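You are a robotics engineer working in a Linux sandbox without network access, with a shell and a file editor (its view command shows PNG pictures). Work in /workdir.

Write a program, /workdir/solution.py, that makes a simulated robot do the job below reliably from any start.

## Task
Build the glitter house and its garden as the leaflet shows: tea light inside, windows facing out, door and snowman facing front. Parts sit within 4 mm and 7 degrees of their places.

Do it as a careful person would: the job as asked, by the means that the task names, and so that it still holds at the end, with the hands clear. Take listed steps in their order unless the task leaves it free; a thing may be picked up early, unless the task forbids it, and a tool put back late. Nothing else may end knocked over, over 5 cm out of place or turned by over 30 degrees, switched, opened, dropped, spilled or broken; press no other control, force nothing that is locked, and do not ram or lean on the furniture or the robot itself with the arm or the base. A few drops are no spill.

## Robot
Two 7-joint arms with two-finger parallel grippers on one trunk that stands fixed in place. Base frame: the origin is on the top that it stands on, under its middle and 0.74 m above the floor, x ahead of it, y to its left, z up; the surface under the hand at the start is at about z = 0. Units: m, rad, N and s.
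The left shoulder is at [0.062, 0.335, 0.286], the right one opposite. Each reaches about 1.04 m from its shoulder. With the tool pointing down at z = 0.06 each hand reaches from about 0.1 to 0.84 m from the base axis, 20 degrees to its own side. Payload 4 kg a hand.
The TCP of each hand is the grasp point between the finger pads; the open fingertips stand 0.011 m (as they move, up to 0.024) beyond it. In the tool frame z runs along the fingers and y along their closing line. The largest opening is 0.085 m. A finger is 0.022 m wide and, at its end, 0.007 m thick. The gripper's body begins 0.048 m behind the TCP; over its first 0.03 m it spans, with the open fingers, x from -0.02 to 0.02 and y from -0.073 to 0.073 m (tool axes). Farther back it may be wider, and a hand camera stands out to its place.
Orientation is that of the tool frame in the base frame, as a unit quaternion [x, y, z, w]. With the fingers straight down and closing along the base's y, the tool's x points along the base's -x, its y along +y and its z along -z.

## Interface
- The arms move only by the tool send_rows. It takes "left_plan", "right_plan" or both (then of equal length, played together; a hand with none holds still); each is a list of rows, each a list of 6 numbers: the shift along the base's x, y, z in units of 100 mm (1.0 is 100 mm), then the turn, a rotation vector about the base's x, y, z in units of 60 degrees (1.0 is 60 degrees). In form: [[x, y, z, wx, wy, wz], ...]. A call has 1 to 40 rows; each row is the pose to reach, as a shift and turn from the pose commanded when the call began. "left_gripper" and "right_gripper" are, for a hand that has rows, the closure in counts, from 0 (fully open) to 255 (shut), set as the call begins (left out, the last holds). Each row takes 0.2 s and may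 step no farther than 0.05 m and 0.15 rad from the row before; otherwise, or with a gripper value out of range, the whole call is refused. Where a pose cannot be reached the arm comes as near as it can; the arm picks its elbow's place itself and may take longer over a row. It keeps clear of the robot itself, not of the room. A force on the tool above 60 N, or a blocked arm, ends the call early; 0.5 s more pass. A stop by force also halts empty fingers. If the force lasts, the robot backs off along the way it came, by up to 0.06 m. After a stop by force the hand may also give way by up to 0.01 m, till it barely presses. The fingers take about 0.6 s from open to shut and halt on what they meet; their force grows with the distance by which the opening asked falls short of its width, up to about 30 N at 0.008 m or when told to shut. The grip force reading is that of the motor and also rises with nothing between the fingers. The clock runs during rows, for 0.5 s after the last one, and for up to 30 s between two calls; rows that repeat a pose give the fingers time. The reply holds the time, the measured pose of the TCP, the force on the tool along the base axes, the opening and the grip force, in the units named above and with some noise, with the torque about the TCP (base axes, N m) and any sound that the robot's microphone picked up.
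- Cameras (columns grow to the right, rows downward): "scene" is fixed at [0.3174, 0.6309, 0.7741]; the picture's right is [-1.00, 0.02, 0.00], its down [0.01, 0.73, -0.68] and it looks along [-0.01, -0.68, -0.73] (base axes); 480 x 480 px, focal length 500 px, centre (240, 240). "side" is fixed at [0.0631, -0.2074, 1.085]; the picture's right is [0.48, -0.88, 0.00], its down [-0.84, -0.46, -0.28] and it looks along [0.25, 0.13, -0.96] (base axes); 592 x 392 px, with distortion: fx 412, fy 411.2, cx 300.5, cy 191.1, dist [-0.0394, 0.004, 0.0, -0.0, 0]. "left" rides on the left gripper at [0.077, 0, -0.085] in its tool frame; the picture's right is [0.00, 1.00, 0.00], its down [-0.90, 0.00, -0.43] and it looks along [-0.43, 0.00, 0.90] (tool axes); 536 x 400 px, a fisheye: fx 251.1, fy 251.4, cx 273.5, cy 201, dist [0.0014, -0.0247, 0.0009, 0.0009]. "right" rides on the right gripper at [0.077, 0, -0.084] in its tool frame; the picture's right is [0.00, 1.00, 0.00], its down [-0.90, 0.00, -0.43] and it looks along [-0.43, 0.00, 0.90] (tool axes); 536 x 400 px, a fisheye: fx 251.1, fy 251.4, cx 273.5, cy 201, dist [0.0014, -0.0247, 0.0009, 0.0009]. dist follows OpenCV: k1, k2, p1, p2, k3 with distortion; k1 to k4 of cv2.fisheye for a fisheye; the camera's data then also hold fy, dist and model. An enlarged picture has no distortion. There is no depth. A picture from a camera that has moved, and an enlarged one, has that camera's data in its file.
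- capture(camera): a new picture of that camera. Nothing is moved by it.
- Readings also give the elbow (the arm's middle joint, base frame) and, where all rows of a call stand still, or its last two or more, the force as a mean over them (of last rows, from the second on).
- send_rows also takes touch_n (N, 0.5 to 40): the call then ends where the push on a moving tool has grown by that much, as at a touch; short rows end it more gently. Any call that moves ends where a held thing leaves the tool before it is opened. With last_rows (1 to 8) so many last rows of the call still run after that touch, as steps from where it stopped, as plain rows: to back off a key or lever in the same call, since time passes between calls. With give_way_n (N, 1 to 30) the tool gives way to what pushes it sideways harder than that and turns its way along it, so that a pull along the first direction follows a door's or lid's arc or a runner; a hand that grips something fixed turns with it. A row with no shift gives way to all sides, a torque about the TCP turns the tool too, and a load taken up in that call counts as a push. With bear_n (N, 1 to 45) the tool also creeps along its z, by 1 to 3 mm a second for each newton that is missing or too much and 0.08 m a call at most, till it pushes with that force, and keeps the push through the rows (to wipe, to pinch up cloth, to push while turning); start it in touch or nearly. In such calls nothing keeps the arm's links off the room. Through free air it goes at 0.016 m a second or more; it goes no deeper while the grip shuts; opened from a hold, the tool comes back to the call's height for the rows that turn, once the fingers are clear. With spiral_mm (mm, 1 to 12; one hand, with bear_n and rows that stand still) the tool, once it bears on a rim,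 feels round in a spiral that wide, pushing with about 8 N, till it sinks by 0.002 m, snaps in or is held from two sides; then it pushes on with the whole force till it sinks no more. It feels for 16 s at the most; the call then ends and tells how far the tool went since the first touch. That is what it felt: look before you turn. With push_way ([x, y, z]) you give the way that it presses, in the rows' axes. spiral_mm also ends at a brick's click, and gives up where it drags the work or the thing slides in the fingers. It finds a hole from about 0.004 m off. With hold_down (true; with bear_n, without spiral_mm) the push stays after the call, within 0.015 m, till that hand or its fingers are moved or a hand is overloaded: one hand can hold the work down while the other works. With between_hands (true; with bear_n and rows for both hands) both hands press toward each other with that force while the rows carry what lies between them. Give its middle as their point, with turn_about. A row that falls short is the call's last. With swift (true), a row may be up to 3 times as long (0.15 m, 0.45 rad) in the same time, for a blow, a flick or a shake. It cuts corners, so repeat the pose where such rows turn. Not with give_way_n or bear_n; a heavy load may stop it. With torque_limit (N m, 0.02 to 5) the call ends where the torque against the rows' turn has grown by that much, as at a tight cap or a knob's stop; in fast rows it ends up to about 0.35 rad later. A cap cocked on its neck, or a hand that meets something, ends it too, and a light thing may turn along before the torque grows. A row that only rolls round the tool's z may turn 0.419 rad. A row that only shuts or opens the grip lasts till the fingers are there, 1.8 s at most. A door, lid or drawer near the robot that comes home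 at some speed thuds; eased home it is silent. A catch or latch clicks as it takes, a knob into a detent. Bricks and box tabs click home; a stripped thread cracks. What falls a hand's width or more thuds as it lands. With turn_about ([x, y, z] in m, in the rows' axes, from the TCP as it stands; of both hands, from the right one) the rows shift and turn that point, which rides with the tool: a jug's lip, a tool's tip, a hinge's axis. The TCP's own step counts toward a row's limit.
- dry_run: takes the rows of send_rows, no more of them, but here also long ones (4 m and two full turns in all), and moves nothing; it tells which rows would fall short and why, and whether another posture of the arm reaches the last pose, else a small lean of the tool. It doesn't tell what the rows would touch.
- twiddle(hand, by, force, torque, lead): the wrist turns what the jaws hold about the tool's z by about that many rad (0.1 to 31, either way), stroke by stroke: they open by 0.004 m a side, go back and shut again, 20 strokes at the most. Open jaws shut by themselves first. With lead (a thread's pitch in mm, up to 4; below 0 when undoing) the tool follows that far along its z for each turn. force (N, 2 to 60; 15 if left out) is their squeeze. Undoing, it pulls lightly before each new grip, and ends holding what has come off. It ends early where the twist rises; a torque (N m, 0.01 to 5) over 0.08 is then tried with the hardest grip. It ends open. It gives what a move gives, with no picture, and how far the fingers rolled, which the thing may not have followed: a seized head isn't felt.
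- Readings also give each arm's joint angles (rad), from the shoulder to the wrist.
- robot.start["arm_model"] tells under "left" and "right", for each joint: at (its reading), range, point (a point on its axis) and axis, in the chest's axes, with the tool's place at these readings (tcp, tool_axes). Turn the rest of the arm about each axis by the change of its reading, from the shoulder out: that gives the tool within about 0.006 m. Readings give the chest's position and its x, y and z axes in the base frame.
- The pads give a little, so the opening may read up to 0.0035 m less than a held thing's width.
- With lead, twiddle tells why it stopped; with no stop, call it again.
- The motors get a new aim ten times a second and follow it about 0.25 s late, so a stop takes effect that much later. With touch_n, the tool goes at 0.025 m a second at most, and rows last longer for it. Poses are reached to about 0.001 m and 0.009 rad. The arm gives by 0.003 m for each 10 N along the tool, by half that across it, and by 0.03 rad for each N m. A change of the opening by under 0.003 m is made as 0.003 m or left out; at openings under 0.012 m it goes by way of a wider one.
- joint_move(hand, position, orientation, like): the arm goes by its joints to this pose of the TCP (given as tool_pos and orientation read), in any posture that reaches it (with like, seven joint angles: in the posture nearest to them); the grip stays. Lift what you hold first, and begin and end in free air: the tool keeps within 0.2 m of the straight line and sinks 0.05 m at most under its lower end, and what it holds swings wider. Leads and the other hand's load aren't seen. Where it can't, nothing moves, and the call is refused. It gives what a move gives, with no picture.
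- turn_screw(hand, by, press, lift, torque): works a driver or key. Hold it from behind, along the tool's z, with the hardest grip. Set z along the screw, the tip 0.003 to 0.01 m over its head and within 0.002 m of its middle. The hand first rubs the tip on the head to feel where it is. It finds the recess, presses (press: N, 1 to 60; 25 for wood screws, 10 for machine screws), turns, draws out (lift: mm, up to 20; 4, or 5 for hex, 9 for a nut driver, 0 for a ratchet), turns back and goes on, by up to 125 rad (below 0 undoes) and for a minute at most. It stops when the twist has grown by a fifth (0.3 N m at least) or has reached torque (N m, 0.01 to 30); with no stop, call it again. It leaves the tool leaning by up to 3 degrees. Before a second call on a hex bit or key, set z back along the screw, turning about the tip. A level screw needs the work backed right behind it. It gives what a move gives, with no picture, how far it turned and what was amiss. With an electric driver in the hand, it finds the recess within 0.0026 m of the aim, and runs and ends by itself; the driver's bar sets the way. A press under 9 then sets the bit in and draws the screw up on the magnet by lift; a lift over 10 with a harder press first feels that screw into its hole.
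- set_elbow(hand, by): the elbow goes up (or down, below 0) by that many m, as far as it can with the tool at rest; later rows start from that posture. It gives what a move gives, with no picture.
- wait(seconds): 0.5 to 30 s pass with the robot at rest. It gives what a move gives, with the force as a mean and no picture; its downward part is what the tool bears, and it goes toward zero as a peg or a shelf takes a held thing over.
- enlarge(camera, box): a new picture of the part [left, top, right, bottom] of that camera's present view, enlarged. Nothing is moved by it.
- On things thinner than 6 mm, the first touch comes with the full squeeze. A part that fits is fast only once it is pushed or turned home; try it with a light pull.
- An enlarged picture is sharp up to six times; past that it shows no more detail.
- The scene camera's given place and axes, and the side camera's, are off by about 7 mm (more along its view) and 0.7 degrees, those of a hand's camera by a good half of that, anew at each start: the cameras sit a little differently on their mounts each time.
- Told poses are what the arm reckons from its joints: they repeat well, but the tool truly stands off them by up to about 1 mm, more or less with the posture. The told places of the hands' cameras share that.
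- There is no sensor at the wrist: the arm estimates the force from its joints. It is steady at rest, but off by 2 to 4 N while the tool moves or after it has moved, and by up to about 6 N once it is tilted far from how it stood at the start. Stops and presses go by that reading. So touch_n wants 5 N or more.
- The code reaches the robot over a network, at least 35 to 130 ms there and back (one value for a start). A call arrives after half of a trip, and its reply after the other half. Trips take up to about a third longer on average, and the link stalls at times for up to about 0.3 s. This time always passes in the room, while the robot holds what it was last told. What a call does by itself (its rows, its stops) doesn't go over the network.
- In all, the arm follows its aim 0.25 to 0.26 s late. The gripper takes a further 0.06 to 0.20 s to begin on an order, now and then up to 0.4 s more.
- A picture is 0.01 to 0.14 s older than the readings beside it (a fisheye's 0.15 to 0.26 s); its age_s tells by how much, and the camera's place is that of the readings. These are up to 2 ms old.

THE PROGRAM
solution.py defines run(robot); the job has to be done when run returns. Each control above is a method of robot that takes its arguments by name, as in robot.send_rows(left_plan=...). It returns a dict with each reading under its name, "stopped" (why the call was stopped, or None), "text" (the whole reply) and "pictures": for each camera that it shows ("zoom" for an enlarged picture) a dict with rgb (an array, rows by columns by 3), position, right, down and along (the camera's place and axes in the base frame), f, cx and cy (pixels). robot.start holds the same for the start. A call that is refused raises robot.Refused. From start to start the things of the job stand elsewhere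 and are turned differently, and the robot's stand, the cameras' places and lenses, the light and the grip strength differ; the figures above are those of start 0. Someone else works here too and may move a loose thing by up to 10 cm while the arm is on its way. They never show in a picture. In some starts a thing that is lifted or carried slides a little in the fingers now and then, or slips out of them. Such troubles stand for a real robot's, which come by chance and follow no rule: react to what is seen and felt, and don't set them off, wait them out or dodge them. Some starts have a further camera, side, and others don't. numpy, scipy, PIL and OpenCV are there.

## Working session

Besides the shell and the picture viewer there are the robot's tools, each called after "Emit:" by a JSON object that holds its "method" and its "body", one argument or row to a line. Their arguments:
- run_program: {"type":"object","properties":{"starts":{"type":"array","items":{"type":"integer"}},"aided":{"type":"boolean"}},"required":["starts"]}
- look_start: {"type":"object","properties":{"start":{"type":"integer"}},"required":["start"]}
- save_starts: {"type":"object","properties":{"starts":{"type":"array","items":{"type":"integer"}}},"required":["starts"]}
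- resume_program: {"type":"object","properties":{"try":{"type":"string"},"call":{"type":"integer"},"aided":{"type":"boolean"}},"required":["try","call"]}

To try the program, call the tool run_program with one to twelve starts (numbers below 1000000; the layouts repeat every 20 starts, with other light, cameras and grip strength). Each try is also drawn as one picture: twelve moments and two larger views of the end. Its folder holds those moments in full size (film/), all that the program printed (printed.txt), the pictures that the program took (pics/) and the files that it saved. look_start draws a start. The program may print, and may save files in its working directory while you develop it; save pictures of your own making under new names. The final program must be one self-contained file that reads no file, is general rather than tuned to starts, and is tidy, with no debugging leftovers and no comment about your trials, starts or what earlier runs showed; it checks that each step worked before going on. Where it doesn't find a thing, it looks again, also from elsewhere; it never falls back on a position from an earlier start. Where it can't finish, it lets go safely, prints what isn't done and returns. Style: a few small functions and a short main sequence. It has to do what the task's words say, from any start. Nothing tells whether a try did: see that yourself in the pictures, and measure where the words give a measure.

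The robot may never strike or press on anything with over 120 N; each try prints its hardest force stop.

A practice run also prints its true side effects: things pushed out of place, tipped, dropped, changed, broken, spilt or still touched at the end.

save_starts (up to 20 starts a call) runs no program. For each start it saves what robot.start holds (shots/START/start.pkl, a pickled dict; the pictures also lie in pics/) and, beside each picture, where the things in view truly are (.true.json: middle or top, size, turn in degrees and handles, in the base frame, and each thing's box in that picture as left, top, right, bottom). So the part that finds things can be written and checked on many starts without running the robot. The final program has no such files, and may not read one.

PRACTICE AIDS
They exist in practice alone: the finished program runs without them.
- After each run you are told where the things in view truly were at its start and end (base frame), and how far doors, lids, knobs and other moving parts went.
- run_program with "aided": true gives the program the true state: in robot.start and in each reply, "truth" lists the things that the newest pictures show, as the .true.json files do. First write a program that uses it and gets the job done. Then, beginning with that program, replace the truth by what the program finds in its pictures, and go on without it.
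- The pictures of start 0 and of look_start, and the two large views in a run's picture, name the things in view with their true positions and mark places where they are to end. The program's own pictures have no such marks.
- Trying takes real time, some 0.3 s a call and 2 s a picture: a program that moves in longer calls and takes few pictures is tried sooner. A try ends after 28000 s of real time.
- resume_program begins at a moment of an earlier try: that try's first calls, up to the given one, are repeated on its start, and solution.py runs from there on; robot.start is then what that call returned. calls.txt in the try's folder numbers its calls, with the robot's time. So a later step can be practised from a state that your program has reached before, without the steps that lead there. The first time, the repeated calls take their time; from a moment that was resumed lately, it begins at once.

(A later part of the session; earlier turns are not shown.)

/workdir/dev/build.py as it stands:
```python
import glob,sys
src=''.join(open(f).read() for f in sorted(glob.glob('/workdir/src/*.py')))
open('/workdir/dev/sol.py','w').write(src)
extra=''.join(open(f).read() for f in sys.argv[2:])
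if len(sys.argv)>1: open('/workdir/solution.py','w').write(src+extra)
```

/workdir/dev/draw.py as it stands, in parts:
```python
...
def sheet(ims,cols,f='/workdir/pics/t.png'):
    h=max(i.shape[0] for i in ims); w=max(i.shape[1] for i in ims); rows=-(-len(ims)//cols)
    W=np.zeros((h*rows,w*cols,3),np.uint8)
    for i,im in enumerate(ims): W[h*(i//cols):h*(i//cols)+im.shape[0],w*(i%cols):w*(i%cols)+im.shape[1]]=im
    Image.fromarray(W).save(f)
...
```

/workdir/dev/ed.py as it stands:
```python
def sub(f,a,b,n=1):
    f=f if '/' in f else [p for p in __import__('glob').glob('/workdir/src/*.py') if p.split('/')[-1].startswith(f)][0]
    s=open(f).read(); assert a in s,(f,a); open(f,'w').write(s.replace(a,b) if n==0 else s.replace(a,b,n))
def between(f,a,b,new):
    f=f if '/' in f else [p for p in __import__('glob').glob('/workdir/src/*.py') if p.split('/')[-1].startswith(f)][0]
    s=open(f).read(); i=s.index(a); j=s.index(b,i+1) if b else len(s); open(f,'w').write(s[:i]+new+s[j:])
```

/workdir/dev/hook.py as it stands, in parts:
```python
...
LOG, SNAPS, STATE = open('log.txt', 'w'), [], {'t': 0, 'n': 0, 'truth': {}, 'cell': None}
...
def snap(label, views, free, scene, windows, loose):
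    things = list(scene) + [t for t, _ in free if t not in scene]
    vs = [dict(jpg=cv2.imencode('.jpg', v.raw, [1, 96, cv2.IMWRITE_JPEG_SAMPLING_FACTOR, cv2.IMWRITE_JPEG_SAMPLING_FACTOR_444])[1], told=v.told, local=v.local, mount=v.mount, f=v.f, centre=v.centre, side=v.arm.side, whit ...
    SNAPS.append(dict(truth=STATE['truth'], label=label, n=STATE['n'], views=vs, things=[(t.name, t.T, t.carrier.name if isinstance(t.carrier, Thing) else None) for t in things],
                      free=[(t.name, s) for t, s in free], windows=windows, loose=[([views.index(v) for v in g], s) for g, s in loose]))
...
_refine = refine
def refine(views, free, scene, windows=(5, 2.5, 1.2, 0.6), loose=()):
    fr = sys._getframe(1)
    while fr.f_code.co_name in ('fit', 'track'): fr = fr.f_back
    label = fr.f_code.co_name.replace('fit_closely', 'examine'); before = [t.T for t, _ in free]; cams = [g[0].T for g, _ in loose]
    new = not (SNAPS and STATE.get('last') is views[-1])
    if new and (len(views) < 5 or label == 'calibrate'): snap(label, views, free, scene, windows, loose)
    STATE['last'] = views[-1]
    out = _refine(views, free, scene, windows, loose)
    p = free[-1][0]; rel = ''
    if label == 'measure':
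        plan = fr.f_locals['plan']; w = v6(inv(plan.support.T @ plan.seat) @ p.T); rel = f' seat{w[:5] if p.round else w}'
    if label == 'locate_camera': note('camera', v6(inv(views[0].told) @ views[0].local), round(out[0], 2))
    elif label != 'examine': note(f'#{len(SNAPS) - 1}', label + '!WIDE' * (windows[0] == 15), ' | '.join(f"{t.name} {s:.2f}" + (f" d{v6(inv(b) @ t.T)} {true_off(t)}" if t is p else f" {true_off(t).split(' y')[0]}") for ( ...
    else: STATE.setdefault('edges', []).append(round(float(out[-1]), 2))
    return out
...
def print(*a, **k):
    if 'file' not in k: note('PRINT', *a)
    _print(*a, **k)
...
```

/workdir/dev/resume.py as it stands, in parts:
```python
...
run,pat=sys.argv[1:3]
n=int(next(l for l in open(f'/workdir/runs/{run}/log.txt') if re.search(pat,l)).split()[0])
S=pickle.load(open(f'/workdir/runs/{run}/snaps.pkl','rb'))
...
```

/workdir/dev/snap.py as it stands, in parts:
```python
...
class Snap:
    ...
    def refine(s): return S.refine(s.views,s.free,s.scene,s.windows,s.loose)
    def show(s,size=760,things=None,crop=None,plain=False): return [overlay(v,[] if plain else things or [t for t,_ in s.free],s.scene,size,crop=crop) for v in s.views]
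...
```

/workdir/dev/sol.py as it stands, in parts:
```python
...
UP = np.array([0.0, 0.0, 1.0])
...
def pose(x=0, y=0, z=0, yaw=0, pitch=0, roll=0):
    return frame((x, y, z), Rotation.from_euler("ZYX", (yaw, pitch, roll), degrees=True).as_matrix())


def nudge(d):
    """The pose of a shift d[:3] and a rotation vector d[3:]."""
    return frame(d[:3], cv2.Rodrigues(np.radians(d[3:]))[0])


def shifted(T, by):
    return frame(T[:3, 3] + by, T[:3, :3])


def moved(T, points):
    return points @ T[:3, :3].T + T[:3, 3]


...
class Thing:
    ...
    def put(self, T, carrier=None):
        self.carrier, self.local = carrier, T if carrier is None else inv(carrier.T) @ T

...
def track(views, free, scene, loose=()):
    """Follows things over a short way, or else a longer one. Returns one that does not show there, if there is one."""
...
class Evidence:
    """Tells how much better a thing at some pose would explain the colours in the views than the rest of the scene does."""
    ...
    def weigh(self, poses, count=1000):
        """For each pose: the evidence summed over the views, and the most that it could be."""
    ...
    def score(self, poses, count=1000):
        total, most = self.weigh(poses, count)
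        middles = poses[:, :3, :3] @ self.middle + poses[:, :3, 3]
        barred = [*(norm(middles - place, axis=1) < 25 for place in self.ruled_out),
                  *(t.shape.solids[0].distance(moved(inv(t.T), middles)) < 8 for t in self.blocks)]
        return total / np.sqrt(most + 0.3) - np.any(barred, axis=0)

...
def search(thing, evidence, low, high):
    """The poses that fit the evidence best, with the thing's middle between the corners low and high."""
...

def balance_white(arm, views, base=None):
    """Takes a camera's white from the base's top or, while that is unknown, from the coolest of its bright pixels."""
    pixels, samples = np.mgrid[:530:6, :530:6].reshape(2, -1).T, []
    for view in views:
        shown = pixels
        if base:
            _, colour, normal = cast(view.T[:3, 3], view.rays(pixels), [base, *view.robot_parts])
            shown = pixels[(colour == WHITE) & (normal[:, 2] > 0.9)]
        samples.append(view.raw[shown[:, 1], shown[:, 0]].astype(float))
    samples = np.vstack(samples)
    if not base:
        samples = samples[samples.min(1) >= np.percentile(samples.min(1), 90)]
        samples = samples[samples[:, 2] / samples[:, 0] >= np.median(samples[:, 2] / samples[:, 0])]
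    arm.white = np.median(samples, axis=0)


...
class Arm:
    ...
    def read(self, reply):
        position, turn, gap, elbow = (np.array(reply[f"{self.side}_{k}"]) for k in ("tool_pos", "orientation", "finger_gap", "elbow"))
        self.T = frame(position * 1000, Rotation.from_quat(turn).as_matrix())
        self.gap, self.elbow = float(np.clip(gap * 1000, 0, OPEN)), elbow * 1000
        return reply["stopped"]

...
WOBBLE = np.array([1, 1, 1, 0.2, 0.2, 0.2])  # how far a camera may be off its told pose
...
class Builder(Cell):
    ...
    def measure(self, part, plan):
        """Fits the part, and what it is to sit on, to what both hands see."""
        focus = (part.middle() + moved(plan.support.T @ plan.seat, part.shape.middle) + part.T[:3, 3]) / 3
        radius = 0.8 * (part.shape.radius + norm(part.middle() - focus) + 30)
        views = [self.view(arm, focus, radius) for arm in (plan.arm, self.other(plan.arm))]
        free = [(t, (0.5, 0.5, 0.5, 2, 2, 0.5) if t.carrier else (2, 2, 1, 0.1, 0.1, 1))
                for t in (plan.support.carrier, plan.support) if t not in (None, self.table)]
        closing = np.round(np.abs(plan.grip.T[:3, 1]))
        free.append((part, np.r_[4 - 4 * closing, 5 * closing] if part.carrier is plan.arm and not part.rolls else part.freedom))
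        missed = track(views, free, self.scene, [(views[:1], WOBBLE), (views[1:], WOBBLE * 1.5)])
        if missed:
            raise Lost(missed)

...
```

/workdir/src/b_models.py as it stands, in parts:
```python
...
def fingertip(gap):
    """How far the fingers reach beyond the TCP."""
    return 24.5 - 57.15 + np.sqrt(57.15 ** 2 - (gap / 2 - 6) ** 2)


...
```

```bash
cd /workdir/dev; cat > /tmp/e.py <<'E'
from ed import *
sub('c','''def balance_white(''','''def follow_slide(part, freedom, views, scene):
    """Moves a held part to where it has slid between the pads, if both its colours and its edges fit better there."""
    pads, evidence, best = part.carrier.T @ pose(z=fingertip(part.carrier.width) - 11), Evidence(part, views, scene), part.T
    for step, count in ((5, 100), (2, 300), (0.8, 600)):
        slides = itertools.product(range(-4, 5), range(-4, 7), range(-5, 6))
        poses = np.array([pads @ nudge(step * np.array([x, 0, z, 0, 1.6 * turn, 0])) for x, z, turn in slides]) @ inv(pads) @ best
        best = poses[evidence.score(poses, count).argmax()]
    if norm(moved(best, part.shape.outline) - moved(part.T, part.shape.outline), axis=1).max() > 4:
        fits = []
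        for start, bonus in ((part.T, 0.03), (best, 0)):
            part.T = start
            fits.append((refine(views, [(part, freedom)], scene, (5, 3, 1.5, 0.8))[0] + bonus, start))
        part.T = max(fits, key=lambda found: found[0])[1]


def balance_white(''')
E
python3 /tmp/e.py 2>&1 || (cp /tmp/e.py ./_e.py; python3 _e.py; rm _e.py); python3 build.py
cat > t_slide.py <<'E'
# held parts: recover real and synthetic slides.  t_slide.py RUN [every]
import sys,re,time,os; A=sys.argv[1:]; sys.argv[1:]=[]
from snap import *
rng=np.random.default_rng(int(os.environ.get('SEED',0)))
def held(s):
    part,fr=s.free[-1]; arm=s.views[0].arm; T,g,e=s.views[0].state[arm.side=='right']; arm.T,arm.gap,arm.width=T,g,g; part.put(part.T,arm); return part,fr,arm
def dist(p,a,b):
    if p.round or 'head' in p.name: pts=np.array([[0,0,0],[0,0,35.]])
    else: pts=p.shape.outline
    return np.linalg.norm(S.moved(a,pts)-S.moved(b,pts),axis=1).max()
def go(s,part,fr,use=True):
    if use: S.follow_slide(part,fr,s.views,s.scene)
    return S.track(s.views,s.free,s.scene,s.loose)
for run in A[0].split(','):
    L=open(f'/workdir/runs/{run}/log.txt').read().split('\n'); ks=[]
    for i,l in enumerate(L):
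        m=re.search(r'#(\d+) measure .*?([a-z ]+) (\d\.\d\d) d\[([^\]]*)\] true\[([^\]]*)\].*seat\[([^\]]*)\]',l)
        if m and eval(m[6])[2]>10: ks.append((int(m[1]),np.array(eval(m[4])),np.array(eval(m[5]))))
    if len(A)>2: ks=[q for q in ks if str(q[0]) in A[2:]]
    else: ks=[q for q in ks if np.linalg.norm(q[2])<6][int(rng.integers(int(A[1])))::int(A[1])]
    for k,d,e in ks:
        s=Snap(run,k); part,fr,arm=held(s); T0=part.T; t=time.time(); miss=go(s,part,fr); dt=time.time()-t; good=part.T
        out=f'{run} {k} {part.name[:18]:18s} real: d{np.round((S.inv(T0)@good)[:3,3],1).tolist()} was{np.round(d[:3]+e,1).tolist()} {miss and miss.name} {dt:.1f}s |'
        for _ in range(3*(len(A)<3)):
            s=Snap(run,k); part,fr,arm=held(s); pads=arm.T@S.pose(z=S.fingertip(arm.width)-11)
            big=28 if arm.width<5 else 14
            x=rng.uniform((-8,3,-18),(8,big,18)); part.T=pads@S.inv(S.nudge(np.array([x[0],0,x[1],0,x[2],0])))@S.inv(pads)@good
            miss=go(s,part,fr); err=dist(part,part.T,good); out+=f" {err:.1f}"+(f"!{x.round().tolist()}{'M' if miss else ''}" if err>2 else '')
        print(out,flush=True)
E
export OMP_NUM_THREADS=1; (python3 t_slide.py 022_start39 1 74 75 77 79 82 91 > /tmp/a.txt; python3 t_slide.py 022_start36 1 64 66 67 69 70 >> /tmp/a.txt;  python3 t_slide.py 022_start22 1 59 60 61 71 >> /tmp/a.txt) & python3 t_slide.py 022_start25,022_start30 3 > /tmp/b.txt; wait; cat /tmp/a.txt /tmp/b.txt
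```

```text
Traceback (most recent call last):
  File "/tmp/e.py", line 1, in <module>
    from ed import *
ModuleNotFoundError: No module named 'ed'
022_start39 74 right teal tree ha real: d[2.5, -0.0, -21.4] was[0.7, -0.6, -21.4] None 1.6s |
022_start39 75 right teal tree ha real: d[-0.1, 0.0, -17.5] was[-0.7, 0.0, -17.4] None 1.6s |
022_start39 77 right teal tree ha real: d[-0.6, -0.0, -14.4] was[-0.9, 0.0, -13.5] None 1.6s |
022_start39 79 right teal tree ha real: d[-1.0, -0.0, -15.4] was[-0.8, -0.6, -14.8] None 1.6s |
022_start39 82 right teal tree ha real: d[0.8, -0.0, -13.9] was[0.3, 0.0, -13.4] None 1.6s |
022_start39 91 right teal tree ha real: d[0.4, 0.0, -13.5] was[-0.1, 0.5, -13.1] None 1.5s |
022_start36 64 left teal tree hal real: d[2.9, -0.0, -16.2] was[2.0, 0.7, -15.5] None 1.3s |
022_start36 66 left teal tree hal real: d[0.3, 0.0, -17.1] was[1.0, 1.2, -16.3] None 1.0s |
022_start36 67 left teal tree hal real: d[-0.4, 0.0, -13.9] was[-1.0, 0.8, -13.1] None 0.9s |
022_start36 69 left teal tree hal real: d[-2.3, 0.0, -13.3] was[0.0, 5.5, -13.4] None 1.0s |
022_start36 70 left teal tree hal real: d[-1.0, -0.0, -10.9] was[-0.4, 3.8, -11.0] None 1.0s |
022_start22 59 left green tree ha real: d[-0.3, -0.0, -6.1] was[-0.1, -0.2, -21.3] None 1.1s |
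022_start22 60 left green tree ha real: d[0.1, -0.0, -1.8] was[0.3, 0.1, -15.0] None 1.1s |
022_start22 61 left green tree ha real: d[0.0, -0.0, -14.0] was[0.7, -0.5, -14.1] None 1.7s |
022_start22 71 left teal tree hal real: d[7.7, 0.0, -3.4] was[8.0, 0.4, -3.5] None 1.5s |
022_start25 18 back wall          real: d[0.8, 0.0, -0.1] was[0.2, -0.6, 0.3] None 1.2s | 0.1 0.1 0.1
022_start25 25 door wall          real: d[-0.1, 0.0, -0.2] was[-0.1, -0.2, 0.0] None 1.0s | 0.0 0.0 0.1
022_start25 32 left wall          real: d[-2.8, 0.0, 0.6] was[-2.9, 0.1, 1.0] None 1.4s | 0.1 0.1 0.1
022_start25 35 left wall          real: d[0.5, -0.0, 0.2] was[1.3, -0.3, -0.1] None 1.4s | 0.1 0.3 11.2![0.0, 11.0, -1.0]
022_start25 42 right wall         real: d[-0.4, -0.0, -0.3] was[-0.1, 0.1, -0.3] None 1.0s | 0.0 0.1 0.1
022_start25 49 roof               real: d[0.0, 0.4, 0.5] was[0.3, -0.3, 0.1] None 0.9s | 0.1 0.1 0.2
022_start25 56 left green tree ha real: d[-0.1, 0.0, 0.1] was[-0.3, -0.1, -0.1] None 0.8s | 0.1 0.0 0.2
022_start25 67 left teal tree hal real: d[2.7, 0.0, 0.7] was[2.6, -0.2, 0.8] None 1.3s | 0.2 0.2 0.2
022_start25 70 left teal tree hal real: d[0.0, 0.0, 0.2] was[0.1, -0.4, 0.4] None 1.5s | 0.1 0.0 0.0
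022_start25 77 right teal tree ha real: d[2.3, 0.0, 0.3] was[2.3, -0.3, 0.5] None 1.2s | 23.5![0.0, 23.0, -3.0] 41.5![4.0, 21.0, 16.0] 32.5![-6.0, 21.0, 15.0]
022_start25 80 right teal tree ha real: d[-0.1, -0.0, -0.0] was[-0.4, -1.0, 0.8] None 1.3s | 14.3![7.0, 3.0, 13.0] 32.1![8.0, 27.0, -13.0] 0.1
022_start25 87 street lamp        real: d[0.0, -1.8, -0.7] was[0.3, -1.9, -0.4] None 0.8s | 1.0 0.5 0.5
022_start25 99 snowman body       real: d[0.0, -0.2, 0.3] was[0.4, -0.8, -0.5] None 0.8s | 0.2 0.5 0.1
022_start25 110 left fence         real: d[1.3, 0.0, 0.4] was[1.5, 0.1, -1.0] None 1.2s | 0.1 26.1![-1.0, 27.0, 2.0] 0.1
022_start25 117 right fence        real: d[-0.0, -0.0, -0.3] was[0.4, 0.1, -0.9] None 1.1s | 0.4 0.1 11.0![1.0, 10.0, -3.0]
022_start30 13 tea light          real: d[-0.5, 0.5, -0.4] was[-1.1, -0.4, 1.2] None 0.8s | 19.3![5.0, 10.0, 17.0] 7.3![-2.0, 9.0, 3.0] 0.5
022_start30 24 door wall          real: d[0.9, -0.0, 0.1] was[1.1, -0.7, 0.9] None 1.2s | 0.1 0.1 0.3
022_start30 31 left wall          real: d[-0.0, 0.0, -0.9] was[0.3, 0.2, 0.6] None 1.3s | 0.3 38.2![-6.0, 25.0, -16.0] 13.6![-2.0, 14.0, -0.0]
022_start30 38 right wall         real: d[2.4, 0.0, -0.4] was[2.4, 0.0, -0.3] None 1.0s | 0.0 0.1 0.1
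022_start30 41 right wall         real: d[-0.0, 0.0, -0.0] was[0.4, -0.5, 0.9] None 1.0s | 0.5 0.1 0.2
022_start30 52 left green tree ha real: d[2.4, -0.0, -0.8] was[2.6, -1.0, -0.5] None 1.1s | 0.2 0.4 0.3
022_start30 59 right green tree h real: d[-0.4, 0.0, 0.1] was[0.3, 0.2, -0.1] None 1.1s | 51.4![-5.0, 16.0, 1.0] 29.0![-7.0, 28.0, 3.0]M 54.2![-8.0, 22.0, 17.0]
022_start30 66 left teal tree hal real: d[-0.4, 0.0, -0.4] was[0.5, 0.1, 0.9] None 1.2s | 0.1 0.1 0.1
022_start30 69 left teal tree hal real: d[-0.1, 0.0, -0.2] was[1.3, 0.0, 0.4] None 1.5s | 0.1 15.1![-2.0, 5.0, 8.0] 0.1
022_start30 76 right teal tree ha real: d[-0.1, 0.0, -0.2] was[0.4, -0.2, 0.5] None 1.3s | 26.6![-0.0, 26.0, 10.0] 17.8![7.0, 6.0, -15.0] 26.9![-7.0, 25.0, 5.0]
022_start30 79 right teal tree ha real: d[-0.0, 0.0, 0.0] was[1.1, 0.3, 0.9] None 1.4s | 12.4![-0.0, 7.0, 6.0] 20.4![-3.0, 21.0, -1.0] 42.9![0.0, 23.0, -15.0]M
022_start30 90 snowman body       real: d[-0.1, -0.1, -0.3] was[-0.5, -0.4, 0.2] None 0.9s | 0.2 0.1 0.1
022_start30 95 snowman head       real: d[-0.4, -0.3, -0.1] was[-0.1, 0.1, -0.3] None 0.9s | 9.6![5.0, 10.0, 6.0] 9.8![7.0, 4.0, 12.0] 9.6![-2.0, 7.0, 18.0]
022_start30 108 left fence         real: d[0.8, -0.0, -0.1] was[0.5, -0.7, -1.2] None 1.1s | 0.2 0.3 0.3
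022_start30 115 right fence        real: d[-0.1, -0.0, -0.3] was[-0.2, 1.0, -0.6] None 1.3s | 0.8 0.7 0.4
022_start30 120 right fence        real: d[-1.1, 0.0, 0.1] was[-1.9, 1.5, -0.7] None 1.3s | 0.1 0.1 0.1
022_start30 124 right fence        real: d[-0.4, -0.0, 0.4] was[-1.2, -0.0, 0.5] None 1.3s | 48.6![0.0, 22.0, 15.0] 32.8![-0.0, 25.0, 7.0]M 0.9
```

```bash
cd /workdir/dev; cat > t_slide2.py <<'E'
import sys,re,time,os; A=sys.argv[1:]; sys.argv[1:]=[]
from snap import *
ims=[]
for a in A:
    run,k,dz=a.split(':'); s=Snap(run,int(k)); part,fr=s.free[-1]; arm=s.views[0].arm; T,g,e=s.views[0].state[arm.side=='right']; arm.T,arm.gap,arm.width=T,g,g; part.put(S.shifted(part.T,S.UP*float(dz)),arm)
    print(np.round(s.refine(),2)); ev=S.Evidence(part,s.views,s.scene)
    poses=np.array([S.shifted(part.T,S.UP*z) for z in range(-30,31,5)]); print(np.round(ev.score(poses),2)); print(np.round(ev.weigh(poses)[1],2))
    ims+=s.show(380,[part])
    for v,r,g in ev.maps: ims.append(cv2.resize(np.uint8(np.clip(g.max(0)*127+128,0,255))[...,None].repeat(3,2),(380,380)))
sheet(ims,4)
E
python3 t_slide2.py 022_start30:59:0 022_start22:59:-21 022_start25:77:0 022_start30:124:0
```

```text
[0.91 0.82]
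[-0.13 -0.13 -0.12 -0.12 -0.11 -0.11 -0.08 -0.1  -0.09 -0.1  -0.09 -0.1  -0.09]
[0.31 0.31 0.31 0.32 0.33 0.32 0.31 0.31 0.31 0.29 0.27 0.28 0.25]
[0.93 0.85]
[-0.02 -0.03 -0.01 -0.02 -0.03 -0.02  0.   -0.01 -0.03 -0.03 -0.05 -0.03 -0.06]
[0.24 0.27 0.29 0.33 0.34 0.34 0.34 0.34 0.34 0.33 0.32 0.31 0.3 ]
[0.84 0.71 0.91]
[0.01 0.01 0.02 0.02 0.04 0.05 0.06 0.04 0.03 0.03 0.03 0.02 0.02]
[0.1  0.1  0.1  0.1  0.1  0.1  0.09 0.1  0.09 0.08 0.08 0.08 0.07]
[0.76 0.86]
[-0.01  0.01  0.    0.01  0.03  0.08  0.12  0.11  0.07  0.04  0.01 -0.02 -0.03]
[0.2  0.24 0.27 0.31 0.32 0.34 0.31 0.27 0.26 0.23 0.19 0.16 0.15]
```

View /workdir/pics/t.png

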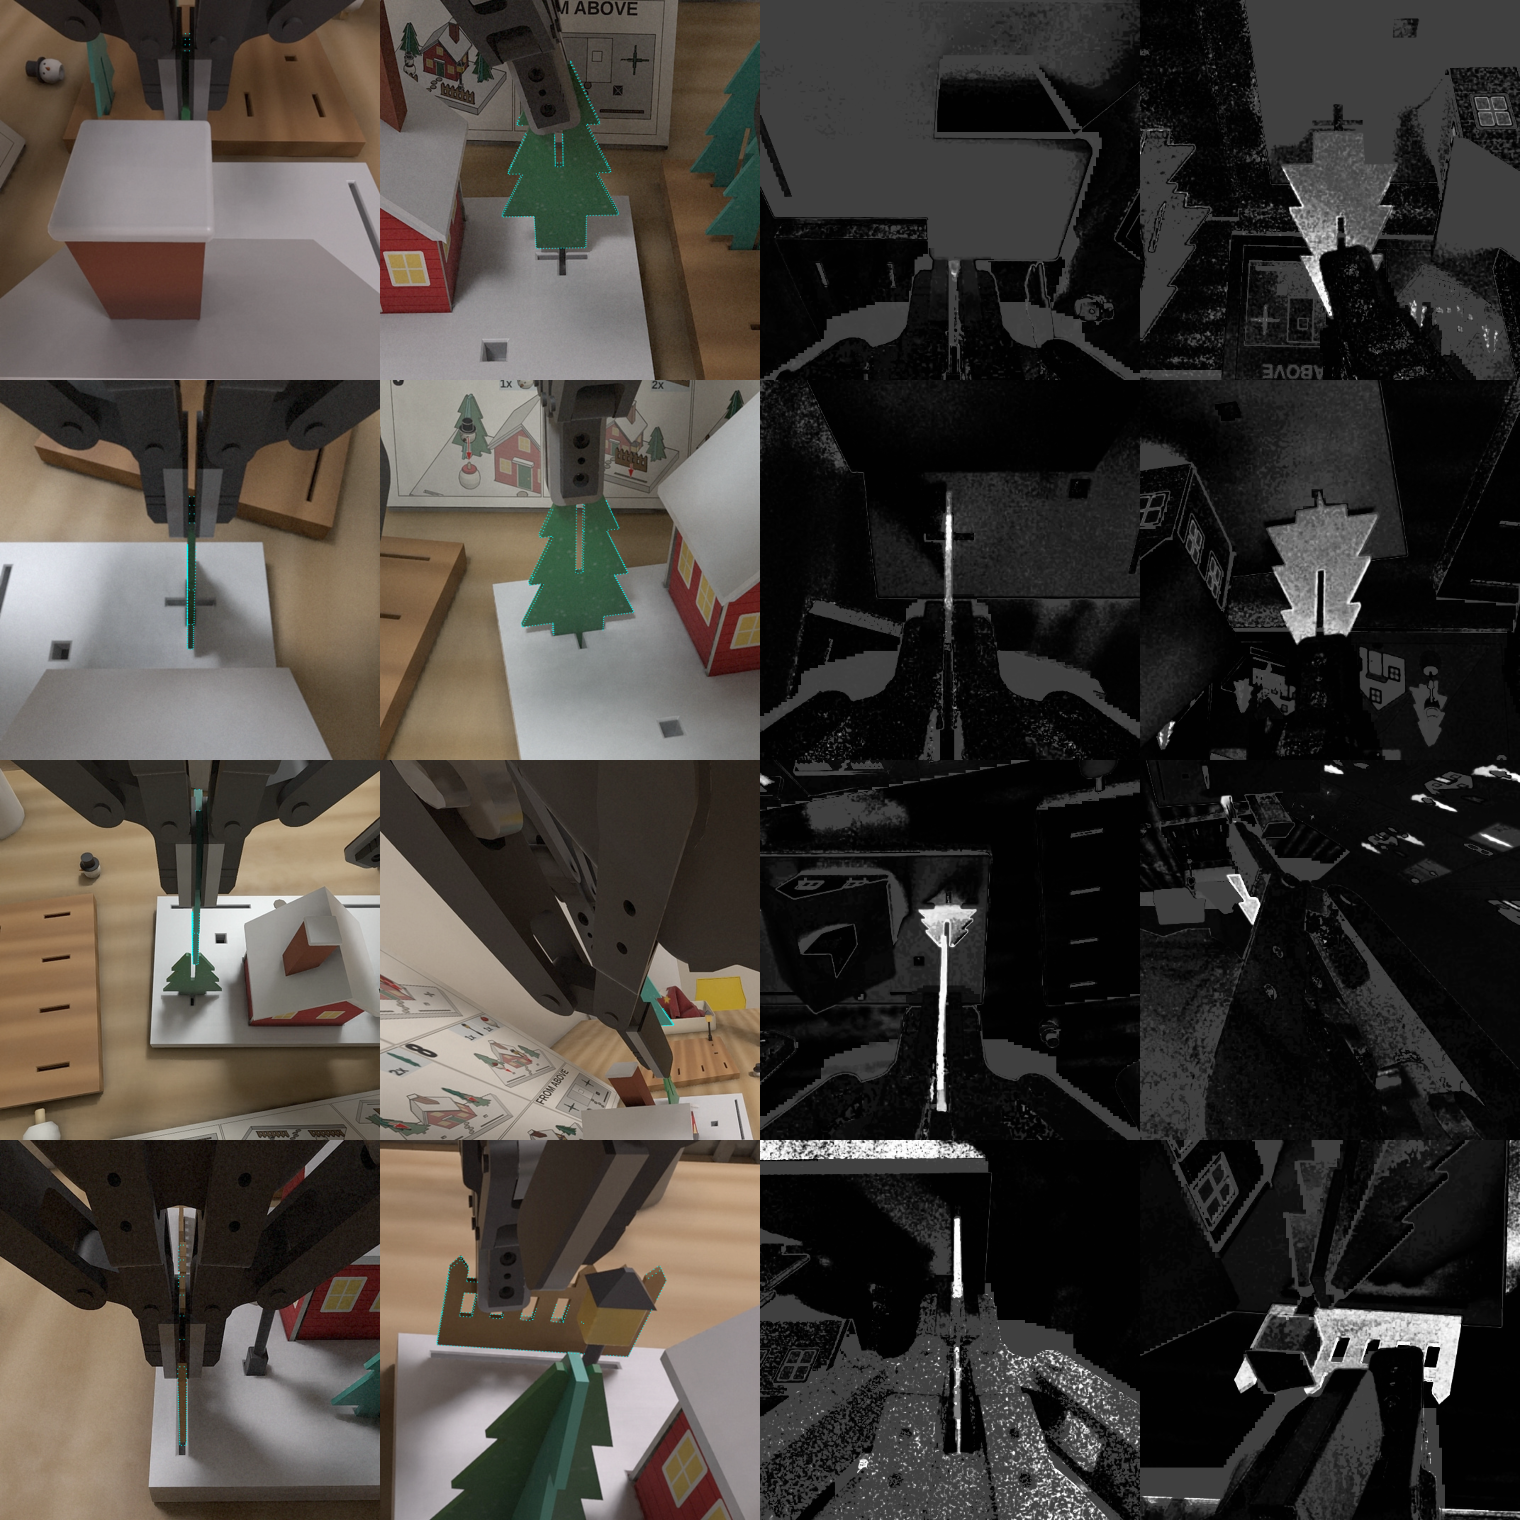

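```bash
cd /workdir/dev; grep -l "left the tool" ../runs/*/log.txt; grep -h "left the tool" ../runs/*/log.txt | cut -c1-200; ls ../runs | tr '\n' ' '; cat > _e.py <<'E'
from ed import *
between('c','def follow_slide(','def balance_white(','''def follow_slide(part, freedom, views, scene):
    """Moves a held part to where its edges fit best, of the places that it may have slid down to between the pads."""
    start, fits = part.T, []
    for drop in range(0, 30, 7):
        part.T = shifted(start, -drop * UP)
        fits.append((refine(views, [(part, freedom)], scene, (6, 4, 2, 1))[0] + 0.04 * (drop == 0), part.T))
        if fits[0][0] > 0.9:
            break
    part.T = max(fits, key=lambda found: found[0])[1]


''')
sub('./t_slide.py',"x=rng.uniform((-8,3,-18),(8,big,18));","x=rng.uniform((-3,3,-4),(3,big,4)) if _<2 else rng.uniform((-4,0,-16),(4,6,16));")
E
python3 _e.py; python3 build.py
export OMP_NUM_THREADS=1; (python3 t_slide.py 022_start39 1 74 75 77 79 82 91 > /tmp/a.txt; python3 t_slide.py 022_start36 1 64 66 67 69 70 >> /tmp/a.txt;  python3 t_slide.py 022_start22 1 59 60 61 71 >> /tmp/a.txt;  python3 t_slide.py 022_start30 3 >> /tmp/a.txt) & python3 t_slide.py 022_start25 2 > /tmp/b.txt; wait; cat /tmp/a.txt /tmp/b.txt | cut -c10-
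```

```text
../runs/012_start15/log.txt
../runs/015_start39/log.txt
 436  651.4   send_rows left gap 0.0 F [-2.1, -1.3, 0.1] z 286.4 stopped in row 19 (left hand): the held thing left the tool; the commanded pose is now the measured one ['heard: thud']
 436  651.4 place RAISED Trouble stopped in row 19 (left hand): the held thing left the tool; the commanded pose is now the measured one
 436  651.4 PRINT left teal tree half: stopped in row 19 (left hand): the held thing left the tool; the commanded pose is now the measured one
 937 1524.5   send_rows right gap 0.0 F [-0.6, -0.4, 0.8] z 68.9 stopped in row 5 (right hand): the held thing left the tool; the commanded pose is now the measured one 
 938 1527.3 place RAISED Trouble stopped in row 5 (right hand): the held thing left the tool; the commanded pose is now the measured one
 938 1527.3 PRINT snowman body: stopped in row 5 (right hand): the held thing left the tool; the commanded pose is now the measured one
002_start0 003_start0 004_start0 005_start0 006_start7 007_start1 007_start12 007_start16 007_start18 007_start30 007_start9 008_start7 008_start8 009_start20 010_start41 010_start42 010_start44 010_start45 010_start46 010_start49 010_start50 010_start52 010_start54 010_start56 010_start58 010_start59 011_start13 011_start15 011_start3 011_start7 012_start1 012_start13 012_start15 012_start3 012_start7 012_start8 013_start1 013_start13 013_start3 013_start7 013_start8 014_start18 015_start21 015_start23 015_start25 015_start28 015_start36 015_start37 015_start38 015_start39 016_start21 017_start21 018_start21 019_start21 020_start21 021_start21 022_start21 022_start22 022_start25 022_start28 022_start30 022_start34 022_start36 022_start37 022_start38 022_start39 39 74 right teal tree ha real: d[2.5, -0.0, -21.5]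 was[0.7, -0.6, -21.4] None 1.8s |
39 75 right teal tree ha real: d[-0.0, 0.1, -17.5] was[-0.7, 0.0, -17.4] None 1.9s |
39 77 right teal tree ha real: d[-0.5, -0.0, -14.3] was[-0.9, 0.0, -13.5] None 2.2s |
39 79 right teal tree ha real: d[-1.0, 0.1, -15.3] was[-0.8, -0.6, -14.8] None 1.9s |
39 82 right teal tree ha real: d[0.8, 0.0, -13.9] was[0.3, 0.0, -13.4] None 1.9s |
39 91 right teal tree ha real: d[0.4, -0.1, -13.5] was[-0.1, 0.5, -13.1] None 1.8s |
36 64 left teal tree hal real: d[2.9, 0.1, -16.1] was[2.0, 0.7, -15.5] None 1.5s |
36 66 left teal tree hal real: d[0.4, 0.1, -16.8] was[1.0, 1.2, -16.3] None 1.1s |
36 67 left teal tree hal real: d[-0.5, -0.1, -14.0] was[-1.0, 0.8, -13.1] None 1.0s |
36 69 left teal tree hal real: d[-2.2, -0.1, -13.8] was[0.0, 5.5, -13.4] None 1.0s |
36 70 left teal tree hal real: d[-1.3, -0.0, -10.4] was[-0.4, 3.8, -11.0] None 1.0s |
22 59 left green tree ha real: d[-0.2, 0.1, -21.5] was[-0.1, -0.2, -21.3] None 1.3s |
22 60 left green tree ha real: d[0.0, 0.1, -15.2] was[0.3, 0.1, -15.0] None 1.3s |
22 61 left green tree ha real: d[0.0, -0.1, -14.5] was[0.7, -0.5, -14.1] None 1.4s |
22 71 left teal tree hal real: d[8.1, 0.0, -3.5] was[8.0, 0.4, -3.5] None 1.7s |
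30 18 back wall          real: d[1.9, -0.0, 0.1] was[2.0, -0.7, -0.1] None 1.4s | 0.0 0.1 1.2
30 25 door wall          real: d[0.2, -0.0, -0.2] was[-0.3, -0.7, 0.4] None 1.6s | 0.0 0.0 0.0
30 32 left wall          real: d[1.6, -0.0, 0.2] was[-0.8, -0.4, 0.7] None 1.7s | 0.0 0.0 21.1![-1.0, 6.0, 15.0]M
30 39 right wall         real: d[0.1, 0.0, -0.1] was[0.1, 0.5, 0.4] None 1.8s | 0.0 0.0 0.0
30 46 roof               real: d[-0.0, -0.4, 1.0] was[0.5, 0.0, 1.1] None 1.7s | 0.0 0.0 0.0
30 53 left green tree ha real: d[0.3, 0.0, -0.2] was[0.1, -0.7, 0.1] None 1.4s | 0.1 0.1 0.0
30 64 left teal tree hal real: d[2.2, -0.0, -0.3] was[2.4, 0.0, -0.3] None 1.7s | 0.1 0.0 0.0
30 67 left teal tree hal real: d[-0.2, -0.0, -0.1] was[0.9, 0.2, 1.3] None 1.9s | 0.1 0.0 0.0
30 74 right teal tree ha real: d[1.3, 0.0, -0.5] was[1.4, -0.3, -0.4] None 1.4s | 8.7![3.0, 15.0, -1.0] 4.0![1.0, 28.0, 4.0] 0.1
30 77 right teal tree ha real: d[-0.0, 0.0, -0.1] was[0.6, -0.2, 0.6] None 1.6s | 0.1 0.1 20.9![-3.0, 4.0, 14.0]M
30 84 street lamp        real: d[-0.0, 0.3, 0.5] was[-0.1, 0.1, -0.3] None 1.2s | 0.0 0.1 0.9
30 91 snowman body       real: d[-0.2, -0.1, 0.1] was[-0.5, -0.1, 0.7] None 1.3s | 0.0 0.0 0.3
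30 102 snowman head       real: d[1.0, -0.6, 0.4] was[1.4, 0.4, 0.7] None 1.6s | 0.2 0.2 0.1
30 109 left fence         real: d[0.8, 0.0, -0.6] was[0.2, -0.1, -0.8] None 1.6s | 0.1 0.1 0.3
30 117 right fence        real: d[-0.1, -0.0, 0.2] was[0.1, 1.9, -0.8] None 1.6s | 0.0 18.0![1.0, 17.0, 2.0] 0.0
30 121 right fence        real: d[0.2, 0.0, -0.1] was[-0.1, 1.4, -0.6] None 1.6s | 0.0 0.0 0.0
25 13 tea light          real: d[0.0, 0.0, -0.2] was[0.1, 0.7, 0.0] None 1.0s | 0.0 0.0 1.5
25 19 back wall          real: d[0.1, -0.0, -0.3] was[0.0, -0.6, 0.5] None 1.6s | 0.0 0.1 0.0
25 25 door wall          real: d[-0.1, -0.0, -0.2] was[-0.1, -0.2, 0.0] None 1.7s | 0.0 0.1 1.0
25 31 left wall          real: d[0.8, 0.0, -0.3] was[1.4, -0.5, 0.3] None 1.6s | 0.0 0.0 0.0
25 33 left wall          real: d[-0.1, 0.0, -0.3] was[0.5, 0.3, -0.5] None 1.5s | 0.0 0.0 26.2![-1.0, 2.0, 12.0]
25 35 left wall          real: d[0.5, -0.0, 0.2] was[1.3, -0.3, -0.1] None 1.7s | 0.1 0.1 0.0
25 41 right wall         real: d[0.8, -0.0, -0.7] was[0.5, -0.5, -1.0] None 1.6s | 0.0 0.0 0.0
25 43 right wall         real: d[-0.2, -0.0, -0.2] was[0.3, 0.1, 0.0] None 1.9s | 0.1 0.0 0.0
25 49 roof               real: d[-0.0, 0.5, 0.6] was[0.3, -0.3, 0.1] None 1.7s | 0.0 0.1 0.0
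25 55 left green tree ha real: d[2.8, 0.0, -0.2] was[2.5, 0.1, -0.2] None 1.3s | 0.0 0.0 10.8![-3.0, 4.0, 14.0]
25 61 right green tree h real: d[2.8, 0.0, -0.2] was[2.7, -1.3, 0.1] None 1.4s | 0.0 0.0 21.7![4.0, 5.0, 10.0]
25 67 left teal tree hal real: d[2.8, 0.0, 0.8] was[2.6, -0.2, 0.8] None 1.8s | 0.1 0.1 19.4![-0.0, 6.0, -15.0]
25 69 left teal tree hal real: d[-0.2, 0.0, -0.2] was[-0.1, -0.4, 0.1] None 2.1s | 0.0 0.0 16.7![0.0, 6.0, -14.0]M
25 71 left teal tree hal real: d[-0.3, 0.0, 0.2] was[-0.9, -0.5, 0.2] None 2.1s | 0.0 0.0 33.6![-2.0, 1.0, 12.0]M
25 77 right teal tree ha real: d[2.5, -0.0, 0.3] was[2.3, -0.3, 0.5] None 1.6s | 8.1![-2.0, 6.0, -2.0] 13.5![1.0, 17.0, 2.0] 6.5![0.0, 2.0, -3.0]
25 79 right teal tree ha real: d[-0.1, -0.0, -0.7] was[-0.6, -0.9, 0.0] None 1.7s | 0.2 0.2 0.0
25 81 right teal tree ha real: d[-0.2, -0.0, 0.3] was[-0.2, -0.7, 0.2] None 1.9s | 0.0 0.1 0.0
25 87 street lamp        real: d[0.0, -1.4, -0.8] was[0.3, -1.9, -0.4] None 1.7s | 0.4 0.0 0.1
25 98 snowman body       real: d[0.2, -0.5, 0.1] was[0.5, -1.0, -0.6] None 1.6s | 0.5 0.6 0.3
25 104 snowman head       real: d[1.1, -0.6, 0.0] was[2.0, -0.4, 0.1] None 1.0s | 0.1 0.1 0.1
25 110 left fence         real: d[1.3, 0.0, 0.4] was[1.5, 0.1, -1.0] None 1.8s | 0.2 0.0 0.2
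25 116 right fence        real: d[1.4, -0.0, -0.6] was[1.7, 0.1, -1.0] None 1.6s | 0.0 0.1 0.3
```

```bash
cd /workdir/dev; cat > _e.py <<'E'
from ed import *
between('c','def follow_slide(','def balance_white(','''def follow_slide(part, freedom, views, scene):
    """Moves a held part to where its edges fit best, of the poses that it may have slid or swung to between the pads."""
    start, pads, fits = part.T, part.carrier.T @ pose(z=fingertip(part.carrier.width) - 11), []
    for drop, swing in ((0, 0), (7, 0), (14, 0), (21, 0), (28, 0), (3, -9), (3, 9), (3, -18), (3, 18)):
        part.T = shifted(pads @ pose(pitch=swing) @ inv(pads) @ start, -drop * UP)
        fits.append((refine(views, [(part, freedom)], scene, (6, 4, 2, 1))[0] + 0.04 * (drop == 0), part.T))
        if fits[-1][0] > 0.85:
            break
    part.T = max(fits, key=lambda found: found[0])[1]


''')
sub('h','''        missed = track(views, free, self.scene, [(views[:1], WOBBLE), (views[1:], WOBBLE * 1.5)])''','''        if part.carrier is plan.arm:
            follow_slide(*free[-1], views, self.scene)
        missed = track(views, free, self.scene, [(views[:1], WOBBLE), (views[1:], WOBBLE * 1.5)])''')
sub('./hook.py',"    new = not (SNAPS","    if label == 'follow_slide':\n        if STATE.get('last') is not views[-1]: m = fr.f_back.f_locals; snap('measure', views, m['free'], scene, windows, [(views[:1], WOBBLE), (views[1:], WOBBLE * 1.5)]); STATE['last'] = views[-1]; STATE['held'] = free[0][0].T\n        return _refine(views, free, scene, windows, loose)\n    if label == 'measure' and STATE.get('held') is not None: before[-1] = STATE.pop('held')\n    new = not (SNAPS")
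E
python3 _e.py; python3 build.py
export OMP_NUM_THREADS=1; (python3 t_slide.py 022_start39 1 74 75 77 79 82 91 > /tmp/a.txt; python3 t_slide.py 022_start36 1 64 66 67 69 70 >> /tmp/a.txt;  python3 t_slide.py 022_start30,022_start34 3 >> /tmp/a.txt) & python3 t_slide.py 022_start25 2 > /tmp/b.txt; wait; cat /tmp/a.txt /tmp/b.txt | cut -c10- | awk 'NR<12 || /!/'; cat /tmp/a.txt /tmp/b.txt | wc -l
```

```text
39 74 right teal tree ha real: d[2.5, -0.0, -21.5] was[0.7, -0.6, -21.4] None 1.5s |
39 75 right teal tree ha real: d[-0.0, 0.1, -17.5] was[-0.7, 0.0, -17.4] None 1.4s |
39 77 right teal tree ha real: d[-0.5, -0.0, -14.3] was[-0.9, 0.0, -13.5] None 2.6s |
39 79 right teal tree ha real: d[-1.0, 0.1, -15.3] was[-0.8, -0.6, -14.8] None 1.5s |
39 82 right teal tree ha real: d[0.8, 0.0, -13.9] was[0.3, 0.0, -13.4] None 1.2s |
39 91 right teal tree ha real: d[0.4, -0.0, -13.5] was[-0.1, 0.5, -13.1] None 1.1s |
36 64 left teal tree hal real: d[2.9, 0.1, -16.1] was[2.0, 0.7, -15.5] None 1.8s |
36 66 left teal tree hal real: d[0.4, 0.0, -16.8] was[1.0, 1.2, -16.3] None 0.6s |
36 67 left teal tree hal real: d[-0.5, -0.1, -14.0] was[-1.0, 0.8, -13.1] None 1.5s |
36 69 left teal tree hal real: d[-2.2, -0.1, -13.8] was[0.0, 5.5, -13.4] None 1.4s |
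36 70 left teal tree hal real: d[-1.3, -0.0, -10.4] was[-0.4, 3.8, -11.0] None 0.5s |
30 74 right teal tree ha real: d[1.3, 0.0, -0.5] was[1.4, -0.3, -0.4] None 1.6s | 8.7![3.0, 15.0, -1.0] 4.0![1.0, 28.0, 4.0] 24.5![-0.0, 5.0, -0.0]
30 117 right fence        real: d[-0.1, -0.0, 0.2] was[0.1, 1.9, -0.8] None 2.0s | 0.0 18.0![1.0, 17.0, 2.0] 0.0
25 77 right teal tree ha real: d[2.5, -0.0, 0.3] was[2.3, -0.3, 0.5] None 1.5s | 8.1![-2.0, 6.0, -2.0] 16.7![1.0, 17.0, 2.0] 6.5![0.0, 2.0, -3.0]
25 98 snowman body       real: d[0.2, -0.5, 0.1] was[0.5, -1.0, -0.6] None 1.6s | 8.0![3.0, 12.0, -2.0] 0.5 0.0
65
```

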